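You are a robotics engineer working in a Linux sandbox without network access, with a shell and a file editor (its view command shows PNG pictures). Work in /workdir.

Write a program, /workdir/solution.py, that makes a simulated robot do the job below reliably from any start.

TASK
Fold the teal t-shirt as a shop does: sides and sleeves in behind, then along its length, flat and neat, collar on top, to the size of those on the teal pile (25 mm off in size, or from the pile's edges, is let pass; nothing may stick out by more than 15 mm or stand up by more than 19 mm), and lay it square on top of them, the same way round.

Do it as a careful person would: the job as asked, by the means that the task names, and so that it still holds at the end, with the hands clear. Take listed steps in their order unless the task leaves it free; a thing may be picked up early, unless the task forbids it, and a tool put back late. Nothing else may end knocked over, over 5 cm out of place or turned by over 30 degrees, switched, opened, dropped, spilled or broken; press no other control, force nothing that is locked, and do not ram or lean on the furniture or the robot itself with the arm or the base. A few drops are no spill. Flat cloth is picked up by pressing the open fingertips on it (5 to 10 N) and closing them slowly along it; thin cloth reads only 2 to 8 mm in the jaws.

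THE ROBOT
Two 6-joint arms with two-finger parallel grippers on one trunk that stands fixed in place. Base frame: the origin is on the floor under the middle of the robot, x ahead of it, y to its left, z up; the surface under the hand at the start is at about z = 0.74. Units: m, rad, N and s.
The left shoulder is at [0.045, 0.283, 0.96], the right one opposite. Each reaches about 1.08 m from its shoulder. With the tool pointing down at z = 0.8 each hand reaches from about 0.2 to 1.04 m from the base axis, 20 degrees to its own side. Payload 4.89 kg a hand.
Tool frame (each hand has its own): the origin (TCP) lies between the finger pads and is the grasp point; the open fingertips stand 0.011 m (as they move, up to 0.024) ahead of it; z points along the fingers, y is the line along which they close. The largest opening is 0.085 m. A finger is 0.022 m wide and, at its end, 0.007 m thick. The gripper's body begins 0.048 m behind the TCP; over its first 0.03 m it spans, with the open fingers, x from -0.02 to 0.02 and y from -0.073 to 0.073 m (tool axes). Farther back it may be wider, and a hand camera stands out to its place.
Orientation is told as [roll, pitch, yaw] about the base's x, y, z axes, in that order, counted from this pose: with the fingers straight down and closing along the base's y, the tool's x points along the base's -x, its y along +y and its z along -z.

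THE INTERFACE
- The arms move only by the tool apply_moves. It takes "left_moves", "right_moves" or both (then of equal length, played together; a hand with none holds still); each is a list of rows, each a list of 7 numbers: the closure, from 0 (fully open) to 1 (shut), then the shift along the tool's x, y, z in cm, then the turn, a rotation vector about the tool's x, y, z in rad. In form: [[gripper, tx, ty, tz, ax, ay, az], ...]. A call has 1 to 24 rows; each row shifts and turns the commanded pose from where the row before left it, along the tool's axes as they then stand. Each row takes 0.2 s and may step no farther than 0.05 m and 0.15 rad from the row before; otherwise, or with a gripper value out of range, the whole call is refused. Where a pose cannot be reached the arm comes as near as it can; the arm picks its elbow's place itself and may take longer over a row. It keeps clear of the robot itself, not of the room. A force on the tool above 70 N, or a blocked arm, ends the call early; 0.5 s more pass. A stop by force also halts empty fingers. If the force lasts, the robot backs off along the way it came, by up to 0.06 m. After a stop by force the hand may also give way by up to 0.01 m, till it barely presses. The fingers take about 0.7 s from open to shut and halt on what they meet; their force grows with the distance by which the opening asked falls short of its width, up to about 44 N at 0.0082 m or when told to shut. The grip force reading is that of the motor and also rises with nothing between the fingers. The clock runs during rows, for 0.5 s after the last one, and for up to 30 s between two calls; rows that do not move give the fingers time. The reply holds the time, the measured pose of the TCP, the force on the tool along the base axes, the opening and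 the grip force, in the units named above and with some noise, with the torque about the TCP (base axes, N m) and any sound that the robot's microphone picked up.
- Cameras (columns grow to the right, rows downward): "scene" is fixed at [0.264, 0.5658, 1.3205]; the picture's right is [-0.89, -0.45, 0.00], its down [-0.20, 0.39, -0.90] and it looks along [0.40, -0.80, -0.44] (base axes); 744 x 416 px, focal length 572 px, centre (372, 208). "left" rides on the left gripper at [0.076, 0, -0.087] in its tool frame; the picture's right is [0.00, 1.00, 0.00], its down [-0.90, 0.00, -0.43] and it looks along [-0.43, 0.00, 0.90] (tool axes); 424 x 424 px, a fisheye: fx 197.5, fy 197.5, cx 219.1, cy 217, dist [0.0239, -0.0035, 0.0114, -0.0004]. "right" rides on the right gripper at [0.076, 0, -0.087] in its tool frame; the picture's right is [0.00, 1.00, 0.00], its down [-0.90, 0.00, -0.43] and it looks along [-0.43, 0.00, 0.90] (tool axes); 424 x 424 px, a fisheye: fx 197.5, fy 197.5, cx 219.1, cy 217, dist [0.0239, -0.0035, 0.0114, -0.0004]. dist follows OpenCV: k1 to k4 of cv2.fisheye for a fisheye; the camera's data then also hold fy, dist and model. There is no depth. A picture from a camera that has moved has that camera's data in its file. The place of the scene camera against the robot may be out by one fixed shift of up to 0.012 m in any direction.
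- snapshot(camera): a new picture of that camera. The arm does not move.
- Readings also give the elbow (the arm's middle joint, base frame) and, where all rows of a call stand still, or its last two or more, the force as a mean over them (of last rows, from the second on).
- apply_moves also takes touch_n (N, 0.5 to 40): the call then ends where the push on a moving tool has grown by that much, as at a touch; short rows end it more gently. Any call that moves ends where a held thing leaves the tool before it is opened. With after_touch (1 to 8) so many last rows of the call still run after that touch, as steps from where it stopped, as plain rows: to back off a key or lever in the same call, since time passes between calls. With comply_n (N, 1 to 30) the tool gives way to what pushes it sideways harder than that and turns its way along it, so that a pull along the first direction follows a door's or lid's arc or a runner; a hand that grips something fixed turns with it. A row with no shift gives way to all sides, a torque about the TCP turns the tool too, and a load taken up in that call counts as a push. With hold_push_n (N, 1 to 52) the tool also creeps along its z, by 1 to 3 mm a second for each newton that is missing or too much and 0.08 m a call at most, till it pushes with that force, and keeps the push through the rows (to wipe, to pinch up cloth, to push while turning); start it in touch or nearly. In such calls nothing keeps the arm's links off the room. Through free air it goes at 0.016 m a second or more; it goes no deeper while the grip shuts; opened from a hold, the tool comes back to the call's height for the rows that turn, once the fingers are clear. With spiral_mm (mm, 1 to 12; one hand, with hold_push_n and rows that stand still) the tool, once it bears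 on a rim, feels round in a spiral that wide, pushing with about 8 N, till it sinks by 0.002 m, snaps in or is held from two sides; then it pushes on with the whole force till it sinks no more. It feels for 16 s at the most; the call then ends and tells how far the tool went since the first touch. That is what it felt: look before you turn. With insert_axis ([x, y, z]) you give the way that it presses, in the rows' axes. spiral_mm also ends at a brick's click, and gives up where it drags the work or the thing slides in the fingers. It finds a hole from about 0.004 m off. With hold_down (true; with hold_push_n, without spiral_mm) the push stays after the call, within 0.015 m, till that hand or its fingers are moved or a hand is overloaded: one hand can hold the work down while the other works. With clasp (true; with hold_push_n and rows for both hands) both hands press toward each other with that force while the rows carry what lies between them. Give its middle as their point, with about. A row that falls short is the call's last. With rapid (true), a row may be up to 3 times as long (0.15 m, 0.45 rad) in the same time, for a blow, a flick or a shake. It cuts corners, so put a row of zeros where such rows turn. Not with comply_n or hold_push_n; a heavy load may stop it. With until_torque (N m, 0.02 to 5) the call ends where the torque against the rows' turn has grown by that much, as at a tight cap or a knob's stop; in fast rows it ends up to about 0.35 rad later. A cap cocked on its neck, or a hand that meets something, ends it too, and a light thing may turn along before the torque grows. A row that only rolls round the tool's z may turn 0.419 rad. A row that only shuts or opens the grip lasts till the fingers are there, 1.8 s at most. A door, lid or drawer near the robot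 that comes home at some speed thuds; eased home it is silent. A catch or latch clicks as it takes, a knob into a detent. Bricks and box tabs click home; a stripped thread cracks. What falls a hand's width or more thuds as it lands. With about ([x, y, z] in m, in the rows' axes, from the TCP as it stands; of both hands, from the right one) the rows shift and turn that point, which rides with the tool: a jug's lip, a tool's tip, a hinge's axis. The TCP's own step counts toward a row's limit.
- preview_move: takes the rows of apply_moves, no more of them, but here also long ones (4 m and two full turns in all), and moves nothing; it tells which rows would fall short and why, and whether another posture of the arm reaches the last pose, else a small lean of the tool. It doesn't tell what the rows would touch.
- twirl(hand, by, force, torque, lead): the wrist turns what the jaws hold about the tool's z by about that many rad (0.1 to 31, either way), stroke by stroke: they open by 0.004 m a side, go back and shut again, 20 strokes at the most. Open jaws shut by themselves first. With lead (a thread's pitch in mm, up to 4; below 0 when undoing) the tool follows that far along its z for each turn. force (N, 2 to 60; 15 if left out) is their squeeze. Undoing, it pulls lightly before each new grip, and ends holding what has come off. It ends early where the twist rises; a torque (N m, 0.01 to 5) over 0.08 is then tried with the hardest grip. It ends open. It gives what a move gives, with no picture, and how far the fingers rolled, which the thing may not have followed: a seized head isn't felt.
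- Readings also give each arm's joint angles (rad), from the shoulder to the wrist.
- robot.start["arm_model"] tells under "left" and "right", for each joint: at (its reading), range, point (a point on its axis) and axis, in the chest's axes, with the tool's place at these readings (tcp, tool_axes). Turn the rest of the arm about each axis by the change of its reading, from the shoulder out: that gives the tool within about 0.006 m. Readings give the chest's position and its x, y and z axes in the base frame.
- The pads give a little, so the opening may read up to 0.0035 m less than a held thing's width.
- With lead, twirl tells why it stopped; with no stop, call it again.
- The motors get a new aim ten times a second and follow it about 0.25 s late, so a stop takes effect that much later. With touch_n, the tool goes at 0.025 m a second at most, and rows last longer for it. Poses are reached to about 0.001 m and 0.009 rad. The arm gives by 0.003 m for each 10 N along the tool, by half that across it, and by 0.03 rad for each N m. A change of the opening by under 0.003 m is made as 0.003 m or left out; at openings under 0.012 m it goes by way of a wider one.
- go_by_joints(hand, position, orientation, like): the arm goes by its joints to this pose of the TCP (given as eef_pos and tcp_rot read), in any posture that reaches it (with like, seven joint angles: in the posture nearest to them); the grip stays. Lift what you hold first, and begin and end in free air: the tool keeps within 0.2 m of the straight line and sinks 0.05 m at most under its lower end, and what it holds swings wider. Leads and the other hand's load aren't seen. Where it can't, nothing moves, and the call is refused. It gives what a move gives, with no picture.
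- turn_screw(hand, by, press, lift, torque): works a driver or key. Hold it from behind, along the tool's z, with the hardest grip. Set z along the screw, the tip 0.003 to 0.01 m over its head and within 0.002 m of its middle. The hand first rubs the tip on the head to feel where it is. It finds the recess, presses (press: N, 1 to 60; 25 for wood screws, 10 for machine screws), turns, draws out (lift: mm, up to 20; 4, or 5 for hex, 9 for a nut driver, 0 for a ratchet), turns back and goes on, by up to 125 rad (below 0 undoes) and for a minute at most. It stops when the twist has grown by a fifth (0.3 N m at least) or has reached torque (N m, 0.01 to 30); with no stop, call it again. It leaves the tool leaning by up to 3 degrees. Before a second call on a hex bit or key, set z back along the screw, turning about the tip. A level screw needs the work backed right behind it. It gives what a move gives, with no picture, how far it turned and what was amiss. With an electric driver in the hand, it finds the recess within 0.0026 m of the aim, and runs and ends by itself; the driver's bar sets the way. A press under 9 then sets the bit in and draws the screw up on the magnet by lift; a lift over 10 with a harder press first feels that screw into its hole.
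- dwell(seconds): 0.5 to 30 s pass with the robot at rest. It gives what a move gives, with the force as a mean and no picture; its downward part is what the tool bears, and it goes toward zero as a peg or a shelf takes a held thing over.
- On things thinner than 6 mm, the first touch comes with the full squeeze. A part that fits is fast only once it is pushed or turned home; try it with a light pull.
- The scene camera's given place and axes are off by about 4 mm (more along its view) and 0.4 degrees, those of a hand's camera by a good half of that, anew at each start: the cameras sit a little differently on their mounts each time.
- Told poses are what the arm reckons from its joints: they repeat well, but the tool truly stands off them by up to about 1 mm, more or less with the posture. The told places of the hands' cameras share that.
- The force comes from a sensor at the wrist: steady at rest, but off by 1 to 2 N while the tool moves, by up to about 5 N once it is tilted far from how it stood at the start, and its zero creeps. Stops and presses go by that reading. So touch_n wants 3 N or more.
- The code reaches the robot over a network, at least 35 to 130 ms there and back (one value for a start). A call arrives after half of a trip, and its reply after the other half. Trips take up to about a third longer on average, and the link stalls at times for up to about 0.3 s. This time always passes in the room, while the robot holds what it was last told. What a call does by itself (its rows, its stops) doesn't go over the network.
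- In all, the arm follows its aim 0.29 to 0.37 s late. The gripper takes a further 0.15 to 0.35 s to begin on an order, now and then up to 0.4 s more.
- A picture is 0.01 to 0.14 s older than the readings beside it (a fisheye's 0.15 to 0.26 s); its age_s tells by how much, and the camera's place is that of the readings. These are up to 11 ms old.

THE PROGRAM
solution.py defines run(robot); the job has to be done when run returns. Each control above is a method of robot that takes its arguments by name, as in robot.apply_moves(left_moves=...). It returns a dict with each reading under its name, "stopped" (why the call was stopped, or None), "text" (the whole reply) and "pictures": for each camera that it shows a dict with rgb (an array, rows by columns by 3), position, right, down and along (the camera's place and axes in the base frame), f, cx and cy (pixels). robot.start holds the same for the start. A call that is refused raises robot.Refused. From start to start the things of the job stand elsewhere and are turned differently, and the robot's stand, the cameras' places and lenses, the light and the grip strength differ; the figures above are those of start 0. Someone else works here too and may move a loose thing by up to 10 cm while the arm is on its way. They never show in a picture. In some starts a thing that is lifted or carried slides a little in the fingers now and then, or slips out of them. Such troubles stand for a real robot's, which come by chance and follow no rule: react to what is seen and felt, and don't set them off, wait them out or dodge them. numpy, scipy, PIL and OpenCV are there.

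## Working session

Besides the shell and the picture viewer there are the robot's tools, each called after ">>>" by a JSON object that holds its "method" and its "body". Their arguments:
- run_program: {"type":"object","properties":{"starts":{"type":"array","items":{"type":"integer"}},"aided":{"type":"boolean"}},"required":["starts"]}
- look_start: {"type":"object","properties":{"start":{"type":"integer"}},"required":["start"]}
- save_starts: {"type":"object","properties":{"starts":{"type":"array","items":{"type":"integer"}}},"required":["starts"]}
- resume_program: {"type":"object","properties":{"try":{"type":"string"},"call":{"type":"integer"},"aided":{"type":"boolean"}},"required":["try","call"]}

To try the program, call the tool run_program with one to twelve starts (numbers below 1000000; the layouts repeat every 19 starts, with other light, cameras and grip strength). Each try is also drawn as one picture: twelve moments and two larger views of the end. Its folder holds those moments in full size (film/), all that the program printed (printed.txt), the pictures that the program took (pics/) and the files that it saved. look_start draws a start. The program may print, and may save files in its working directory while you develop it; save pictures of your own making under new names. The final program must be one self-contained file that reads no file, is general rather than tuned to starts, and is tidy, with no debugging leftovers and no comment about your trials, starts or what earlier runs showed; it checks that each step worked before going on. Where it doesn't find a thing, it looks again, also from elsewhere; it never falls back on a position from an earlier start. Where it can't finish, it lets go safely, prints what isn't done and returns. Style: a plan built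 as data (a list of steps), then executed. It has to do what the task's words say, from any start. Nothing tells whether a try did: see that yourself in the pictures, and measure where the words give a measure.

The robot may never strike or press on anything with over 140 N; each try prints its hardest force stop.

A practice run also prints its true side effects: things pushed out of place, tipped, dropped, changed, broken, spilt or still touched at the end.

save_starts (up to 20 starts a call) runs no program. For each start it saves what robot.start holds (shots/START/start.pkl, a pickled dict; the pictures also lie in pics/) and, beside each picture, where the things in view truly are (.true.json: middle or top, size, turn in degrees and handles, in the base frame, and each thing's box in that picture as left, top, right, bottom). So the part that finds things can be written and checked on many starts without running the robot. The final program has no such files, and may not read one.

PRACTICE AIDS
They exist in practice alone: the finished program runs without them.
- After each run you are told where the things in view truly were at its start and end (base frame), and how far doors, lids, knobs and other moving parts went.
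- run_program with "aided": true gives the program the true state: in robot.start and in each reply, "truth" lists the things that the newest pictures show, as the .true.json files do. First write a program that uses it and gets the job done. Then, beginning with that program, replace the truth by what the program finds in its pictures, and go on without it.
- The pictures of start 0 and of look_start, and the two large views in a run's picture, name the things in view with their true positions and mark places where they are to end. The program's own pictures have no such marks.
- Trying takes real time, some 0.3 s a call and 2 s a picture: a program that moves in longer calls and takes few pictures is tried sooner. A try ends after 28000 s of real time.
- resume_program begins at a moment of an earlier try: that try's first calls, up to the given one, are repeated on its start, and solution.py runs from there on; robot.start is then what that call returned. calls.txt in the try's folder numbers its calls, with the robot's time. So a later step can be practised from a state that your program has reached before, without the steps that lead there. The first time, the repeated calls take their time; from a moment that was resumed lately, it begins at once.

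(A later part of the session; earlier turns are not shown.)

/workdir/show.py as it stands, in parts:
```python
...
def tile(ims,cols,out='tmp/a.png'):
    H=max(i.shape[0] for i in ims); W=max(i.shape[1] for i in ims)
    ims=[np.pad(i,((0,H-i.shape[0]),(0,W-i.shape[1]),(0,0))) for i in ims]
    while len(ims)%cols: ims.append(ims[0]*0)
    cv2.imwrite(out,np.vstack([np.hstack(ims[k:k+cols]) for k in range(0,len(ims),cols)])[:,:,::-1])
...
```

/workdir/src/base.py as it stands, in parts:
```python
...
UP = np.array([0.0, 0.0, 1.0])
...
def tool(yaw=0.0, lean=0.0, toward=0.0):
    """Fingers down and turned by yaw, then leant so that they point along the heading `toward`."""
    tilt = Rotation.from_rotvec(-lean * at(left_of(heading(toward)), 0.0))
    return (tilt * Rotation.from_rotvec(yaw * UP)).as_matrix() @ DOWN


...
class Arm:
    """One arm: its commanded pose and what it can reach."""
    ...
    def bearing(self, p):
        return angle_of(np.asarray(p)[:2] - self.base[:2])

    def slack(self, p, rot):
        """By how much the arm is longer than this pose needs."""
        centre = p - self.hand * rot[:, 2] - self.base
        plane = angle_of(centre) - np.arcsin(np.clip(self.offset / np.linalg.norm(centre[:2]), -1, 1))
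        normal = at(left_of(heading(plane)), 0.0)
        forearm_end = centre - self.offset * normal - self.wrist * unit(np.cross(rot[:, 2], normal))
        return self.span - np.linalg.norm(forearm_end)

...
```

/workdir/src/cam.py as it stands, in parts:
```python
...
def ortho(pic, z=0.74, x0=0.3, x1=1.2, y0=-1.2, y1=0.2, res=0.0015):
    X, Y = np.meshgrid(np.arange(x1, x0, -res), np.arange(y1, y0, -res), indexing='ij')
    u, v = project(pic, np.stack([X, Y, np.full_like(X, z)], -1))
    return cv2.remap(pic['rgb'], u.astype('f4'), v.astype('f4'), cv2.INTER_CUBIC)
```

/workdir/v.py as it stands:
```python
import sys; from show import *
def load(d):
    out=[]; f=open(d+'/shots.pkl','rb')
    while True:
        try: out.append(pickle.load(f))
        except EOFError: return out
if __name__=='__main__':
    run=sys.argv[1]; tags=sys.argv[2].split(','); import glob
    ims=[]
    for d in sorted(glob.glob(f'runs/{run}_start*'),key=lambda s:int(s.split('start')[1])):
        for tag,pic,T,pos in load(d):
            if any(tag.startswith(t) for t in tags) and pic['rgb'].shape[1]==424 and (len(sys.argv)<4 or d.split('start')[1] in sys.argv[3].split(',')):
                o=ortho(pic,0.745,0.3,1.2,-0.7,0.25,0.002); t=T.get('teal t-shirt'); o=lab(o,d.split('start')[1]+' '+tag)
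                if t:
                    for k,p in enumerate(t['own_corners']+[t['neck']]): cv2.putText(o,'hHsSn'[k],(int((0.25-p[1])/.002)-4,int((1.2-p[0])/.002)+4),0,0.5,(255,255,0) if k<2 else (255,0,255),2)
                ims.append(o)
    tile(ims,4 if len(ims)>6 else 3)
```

View /workdir/tmp/b.png

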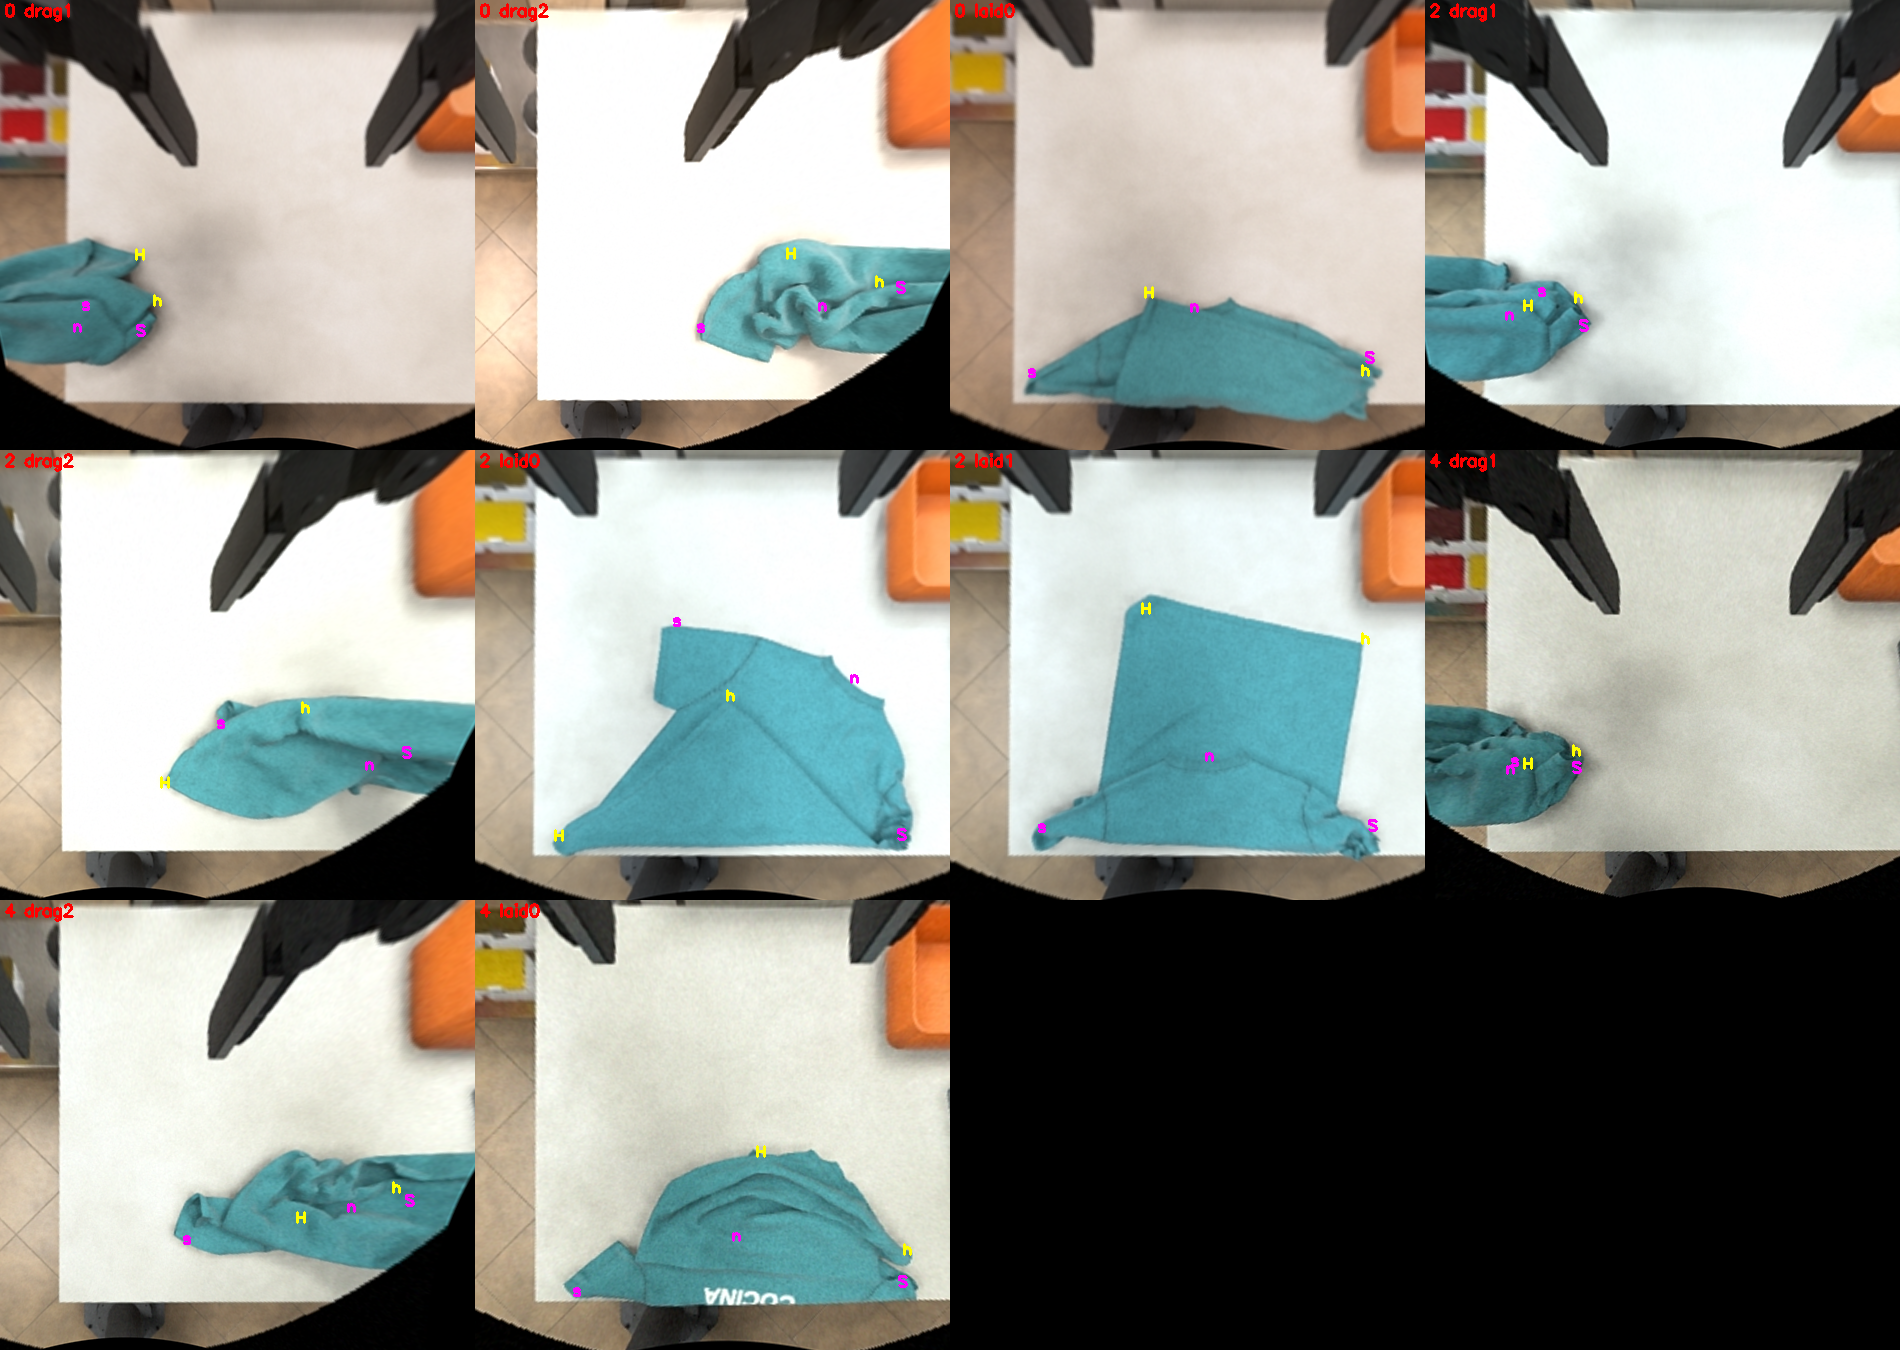

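View /workdir/tmp/a.png

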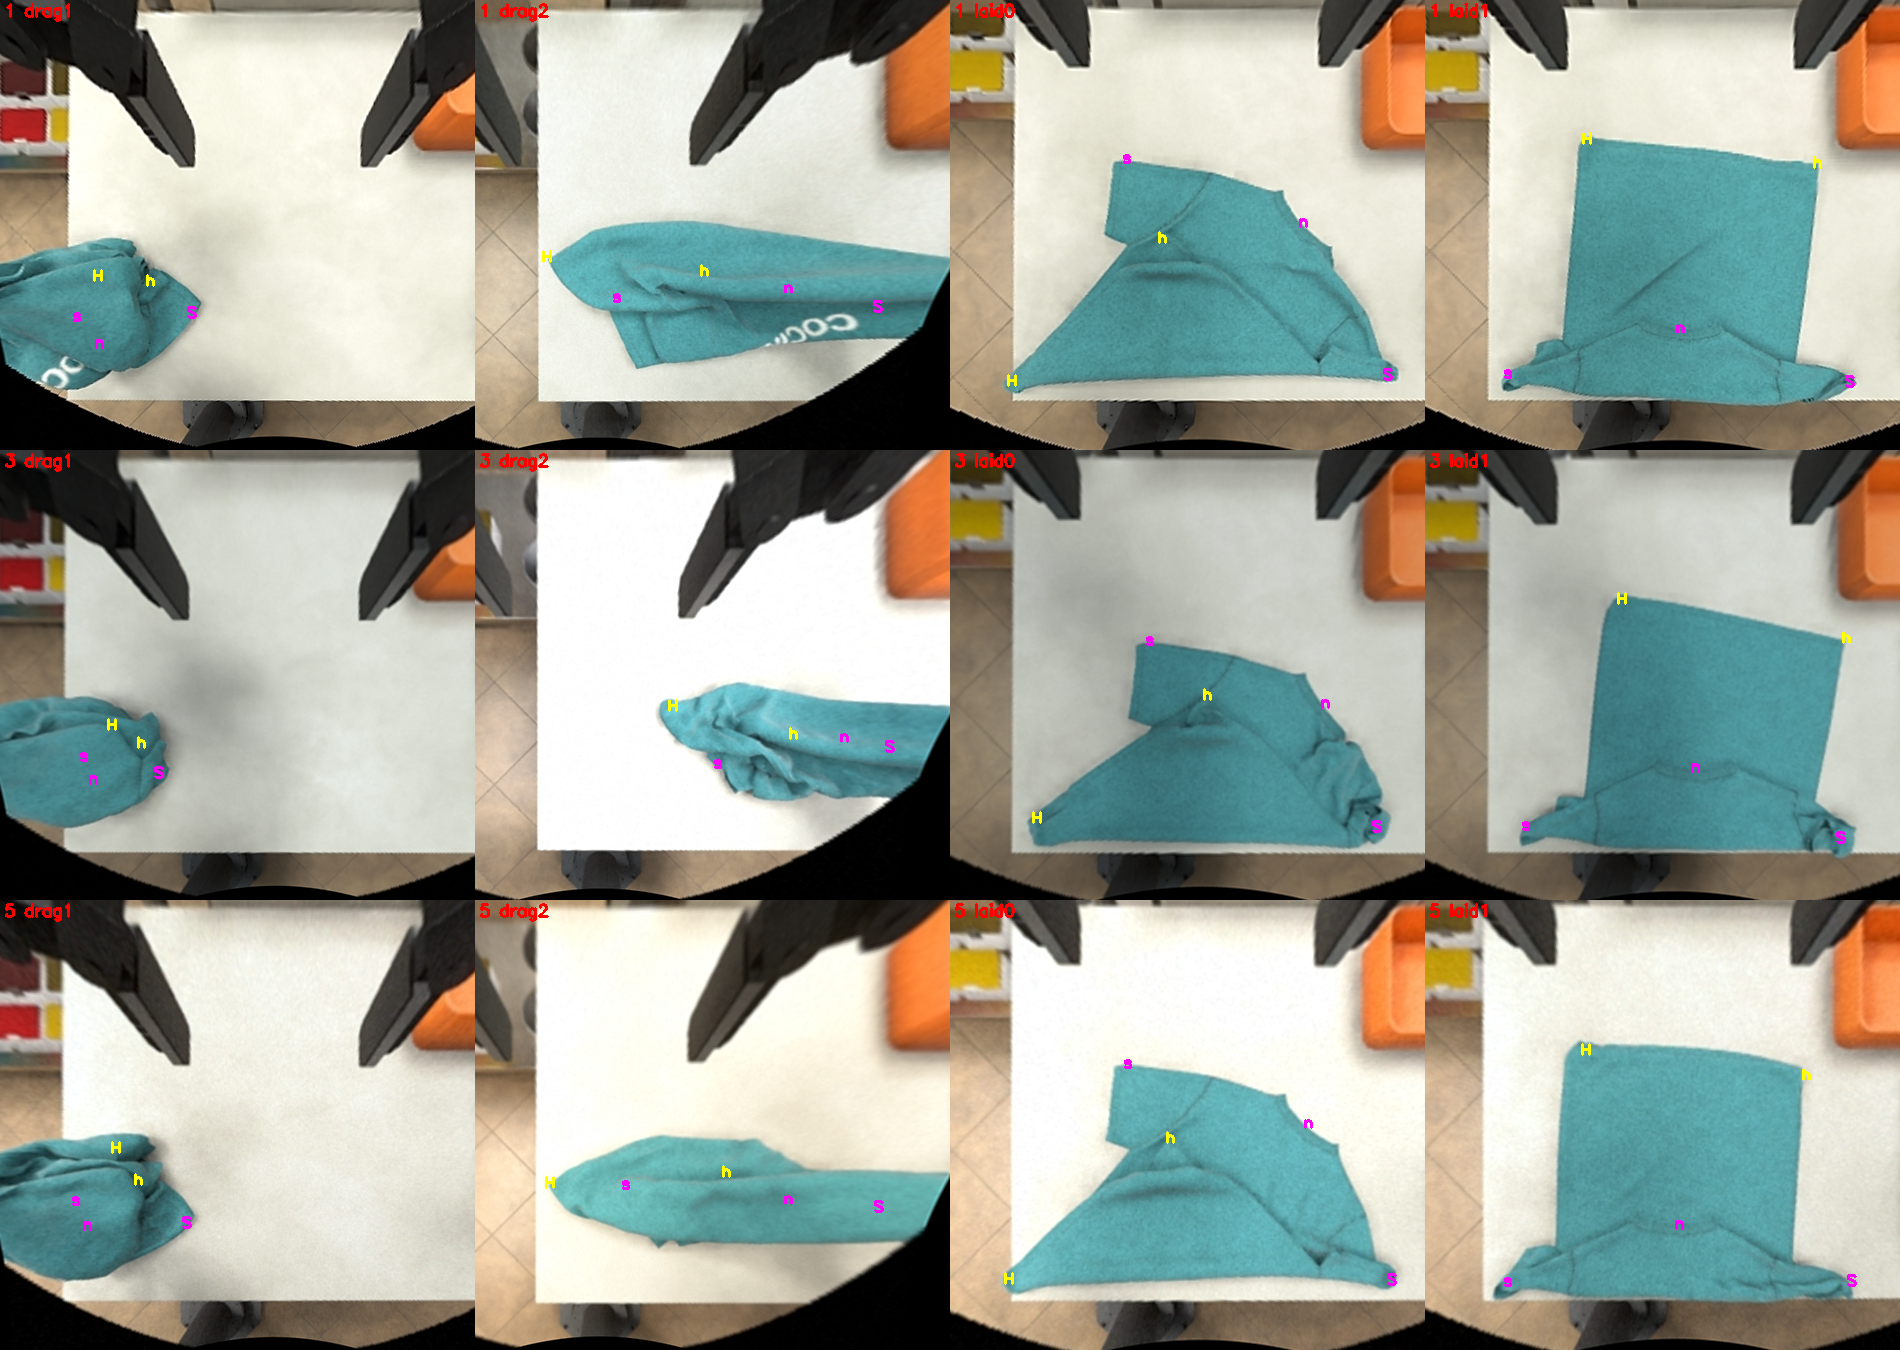

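```bash
cd /workdir
cat runs/007_start2/calls.txt | cut -c1-150 | tail -8; python3 - <<'E'
from v import *
S=load('runs/007_start2'); tag,pic,T,pos=S[-2]
o=ortho(pic,0.743,0.3,1.1,-0.55,0.25,0.001)
for x in np.arange(.3,1.11,.1): cv2.line(o,(0,int((1.1-x)/.001)),(800,int((1.1-x)/.001)),(255,0,0),1)
for y in np.arange(-.5,.25,.1): cv2.line(o,(int((.25-y)/.001),0),(int((.25-y)/.001),800),(255,0,0),1)
tag,pic,T,pos=S[0]; o2=ortho(pic,0.783,0.3,1.1,-1.1,-0.5,0.001)
tile([o,o2],2); print(S[-2][2]['teal t-shirt']); print({k:v for k,v in T.items() if 'pile' in k or 'tray' in k or 'fold' in k})
E
```

```text
26 75.8 s apply_moves
27 78.6 s apply_moves
28 82.1 s apply_moves
29 82.2 s snapshot
30 82.3 s snapshot
31 90.0 s apply_moves
32 90.1 s snapshot
33 90.2 s snapshot
{'name': 'teal t-shirt', 'centre': [0.681, -0.164, 0.744], 'corners': [[1.013, 0.043, 0.749], [0.506, 0.145, 0.757], [0.471, -0.455, 0.762], [1.02, -0.43, 0.749]], 'top_z': 0.772, 'own_corners': [[1.012, -0.432, 0.742], [1.01, 0.011, 0.742], [0.49, 0.112, 0.747], [0.464, -0.437, 0.749]], 'lies_open': 0.89, 'neck': [0.37, -0.14, 0.724]}
{'folded teal t-shirt': {'name': 'folded teal t-shirt', 'centre': [0.656, -0.756, 0.753], 'size': [0.286, 0.372, 0.02], 'yaw': -86.0, 'tilt': 0, 'foot_top_z': [0.74, 0.766]}, 'uniform tray': {'name': 'uniform tray', 'centre': [0.647, -0.762, 0.745], 'size': [0.315, 0.402, 0.01], 'yaw': -85.0, 'tilt': 0, 'foot_top_z': [0.74, 0.75]}}
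```

View /workdir/tmp/a.png

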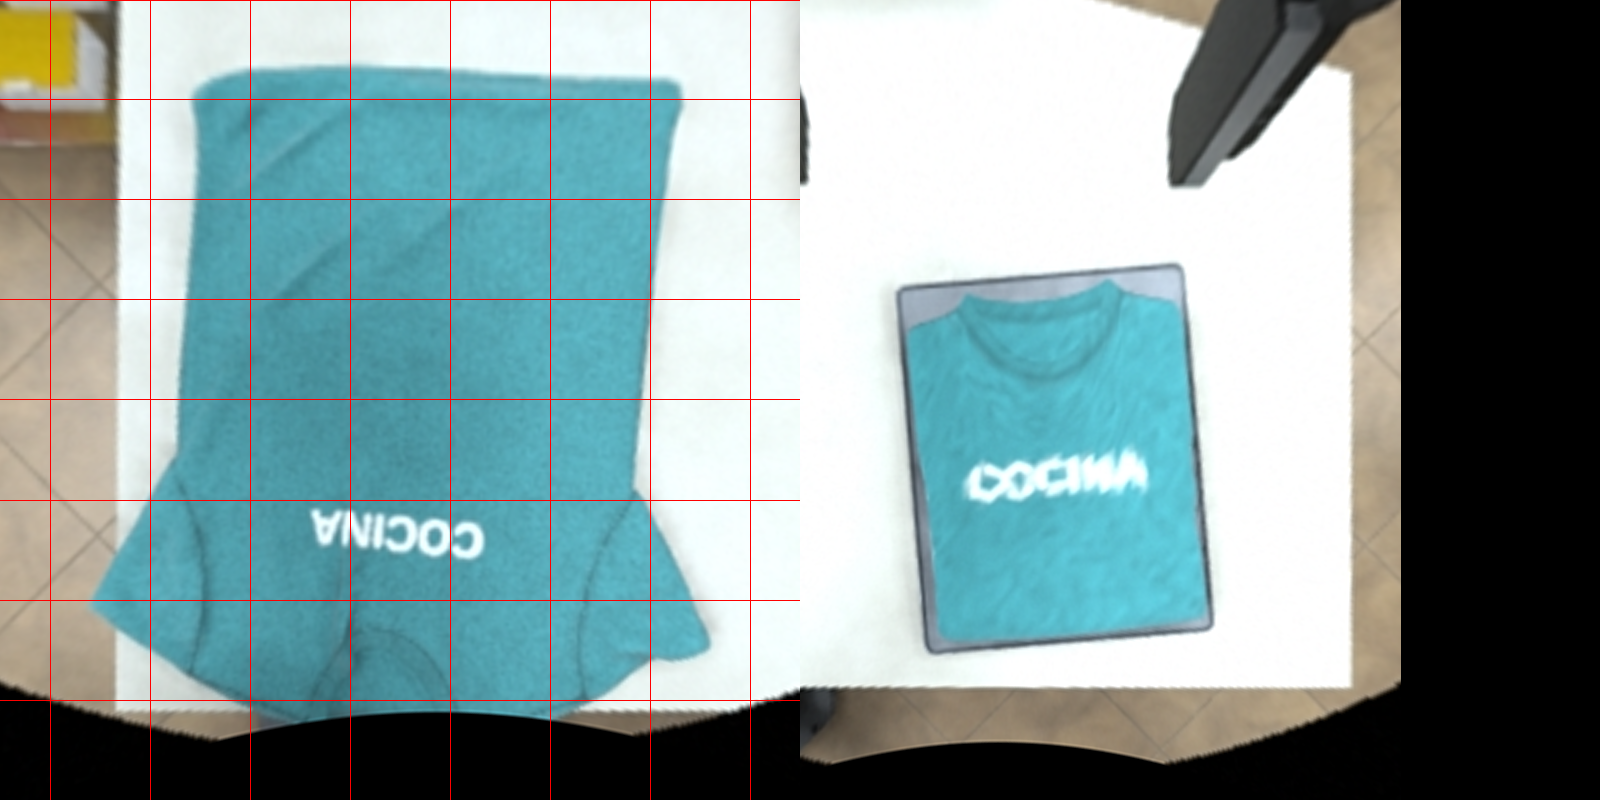

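```bash
cd /workdir; cp solution.py tmp/exp2_full.py; cat > solution.py <<'E'
import time
def run(robot):
    t=time.time(); print(sorted(robot.start.keys()), list(robot.start['pictures']) if 'pictures' in robot.start else None); r=robot.dwell(seconds=10); print(t%10000,time.time()%10000, sorted(r.keys()))
E
python3 - <<'E'
import sys,pickle,numpy as np
sys.path.insert(0,'src'); import base as S
st=pickle.load(open('shots/1/start.pkl','rb'))
a=S.Arm('left',st)
for z in (0.78,0.82):
  print('z',z,' y:',np.arange(0.3,-0.71,-0.1).round(1))
  for lean in (0,15,30,45,60,75):
    row=[]
    for y in np.arange(0.3,-0.71,-0.1):
        xs=[x for x in np.arange(.3,1.3,.005) if a.slack(np.array([x,y,z]),S.tool(a.bearing([x,y]),np.radians(lean),a.bearing([x,y])))>0.008]
        row.append(round(max(xs),2) if xs else 0)
    print(lean,*row)
E
```

```text
z 0.78  y: [ 0.3  0.2  0.1 -0.  -0.1 -0.2 -0.3 -0.4 -0.5 -0.6 -0.7]
0 0.97 0.95 0.92 0.87 0.81 0.73 0.63 0.47 0 0 0
15 1.03 1.01 0.98 0.94 0.89 0.82 0.72 0.59 0.39 0 0
30 1.08 1.06 1.04 1.0 0.95 0.88 0.79 0.68 0.52 0 0
45 1.11 1.09 1.07 1.03 0.98 0.92 0.83 0.73 0.58 0.34 0
60 1.12 1.1 1.08 1.04 0.99 0.93 0.85 0.74 0.6 0.37 0
75 1.1 1.09 1.06 1.02 0.97 0.91 0.83 0.72 0.57 0.31 0
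z 0.82  y: [ 0.3  0.2  0.1 -0.  -0.1 -0.2 -0.3 -0.4 -0.5 -0.6 -0.7]
0 0.96 0.95 0.91 0.87 0.81 0.73 0.62 0.46 0 0 0
15 1.03 1.01 0.98 0.94 0.89 0.81 0.72 0.59 0.38 0 0
30 1.08 1.06 1.04 1.0 0.95 0.88 0.79 0.68 0.52 0 0
45 1.11 1.1 1.07 1.03 0.98 0.92 0.84 0.73 0.59 0.35 0
60 1.13 1.11 1.08 1.05 1.0 0.94 0.86 0.75 0.61 0.39 0
75 1.11 1.1 1.07 1.03 0.98 0.92 0.84 0.73 0.59 0.35 0
```

>>> {"method": "resume_program", "body": {"try": "007_start2", "call": 1, "aided": true}}

```text
start 2: the program ran to its end; ended at 12 s after 1 calls; force stops 0; side effects: none; picture: runs/008_start2/film.png
truly, at the start (base frame, m): teal t-shirt middle [0.535, -0.02, 0.788], its own corners (two of the hem, then the upper outer ends) [[0.543, -0.114, 0.748], [0.516, -0.009, 0.746], [0.665, -0.101, 0.756], [0.475, -0.089, 0.745]], the middle of its top edge [0.568, 0.091, 0.748], 12% lying open; laundry basket middle [0.558, -0.012, 0.782], turned -90.0 degrees
truly, at the end (base frame, m): teal t-shirt middle [0.535, -0.02, 0.788], its own corners (two of the hem, then the upper outer ends) [[0.543, -0.114, 0.748], [0.516, -0.009, 0.746], [0.665, -0.101, 0.756], [0.475, -0.089, 0.745]], the middle of its top edge [0.568, 0.091, 0.748], 12% lying open; folded teal t-shirt middle [0.648, -0.759, 0.773], turned -85.0 degrees; folded teal t-shirt middle [0.656, -0.756, 0.753], turned -86.0 degrees; uniform tray middle [0.647, -0.762, 0.745], turned -85.0 degrees; laundry basket middle [0.558, -0.012, 0.782], turned -90.0 degrees
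['arm_model', 'chest axes', 'chest position', 'left_eef_pos', 'left_elbow', 'left_finger_gap', 'left_force', 'left_grasp_force', 'left_joint angles', 'left_moment', 'left_tcp_rot', 'pictures', "right joints allow a turn about the tool's z of", 'right_eef_pos', 'right_elbow', 'right_finger_gap', 'right_force', 'right_grasp_force', 'right_joint angles', 'right_moment', 'right_tcp_rot', 'stopped', 'text', 'time_s', 'truth'] []
9877.29618525505 9883.99180984497 ['chest axes', 'chest position', 'left_eef_pos', 'left_elbow', 'left_finger_gap', 'left_force', 'left_grasp_force', 'left_joint angles', 'left_mean force', 'left_moment', 'left_tcp_rot', 'pictures', 'right_eef_pos', 'right_elbow', 'right_finger_gap', 'right_force', 'right_grasp_force', 'right_joint angles', 'right_mean force', 'right_moment', 'right_tcp_rot', 'stopped', 'text', 'time_s', 'truth']
```

>>> {"method": "resume_program", "body": {"try": "007_start1", "call": 2, "aided": true}}

```text
start 1: the program ran to its end; ended at 12 s after 1 calls; force stops 0; side effects: none; picture: runs/009_start1/film.png
truly, at the start (base frame, m): teal t-shirt middle [0.601, -0.038, 0.788], its own corners (two of the hem, then the upper outer ends) [[0.621, -0.131, 0.748], [0.581, -0.03, 0.745], [0.74, -0.102, 0.756], [0.55, -0.114, 0.745]], the middle of its top edge [0.62, 0.076, 0.748], 12% lying open; laundry basket middle [0.623, -0.028, 0.782], turned -83.0 degrees
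truly, at the end (base frame, m): teal t-shirt middle [0.601, -0.038, 0.788], its own corners (two of the hem, then the upper outer ends) [[0.621, -0.131, 0.748], [0.581, -0.03, 0.745], [0.74, -0.102, 0.756], [0.55, -0.114, 0.745]], the middle of its top edge [0.62, 0.076, 0.748], 12% lying open; folded teal t-shirt middle [0.654, -0.722, 0.773], turned -92.0 degrees; folded teal t-shirt middle [0.664, -0.728, 0.753], turned -93.0 degrees; uniform tray middle [0.653, -0.725, 0.745], turned -93.0 degrees; laundry basket middle [0.623, -0.028, 0.782], turned -83.0 degrees
['arm_model', 'chest axes', 'chest position', 'left_eef_pos', 'left_elbow', 'left_finger_gap', 'left_force', 'left_grasp_force', 'left_joint angles', 'left_moment', 'left_tcp_rot', 'pictures', 'right_eef_pos', 'right_elbow', 'right_finger_gap', 'right_force', 'right_grasp_force', 'right_joint angles', 'right_moment', 'right_tcp_rot', 'stopped', 'taken', 'text', 'time_s', 'truth'] ['right']
9965.415256023407 9973.600439786911 ['chest axes', 'chest position', 'left_eef_pos', 'left_elbow', 'left_finger_gap', 'left_force', 'left_grasp_force', 'left_joint angles', 'left_mean force', 'left_moment', 'left_tcp_rot', 'pictures', 'right_eef_pos', 'right_elbow', 'right_finger_gap', 'right_force', 'right_grasp_force', 'right_joint angles', 'right_mean force', 'right_moment', 'right_tcp_rot', 'stopped', 'text', 'time_s', 'truth']
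```

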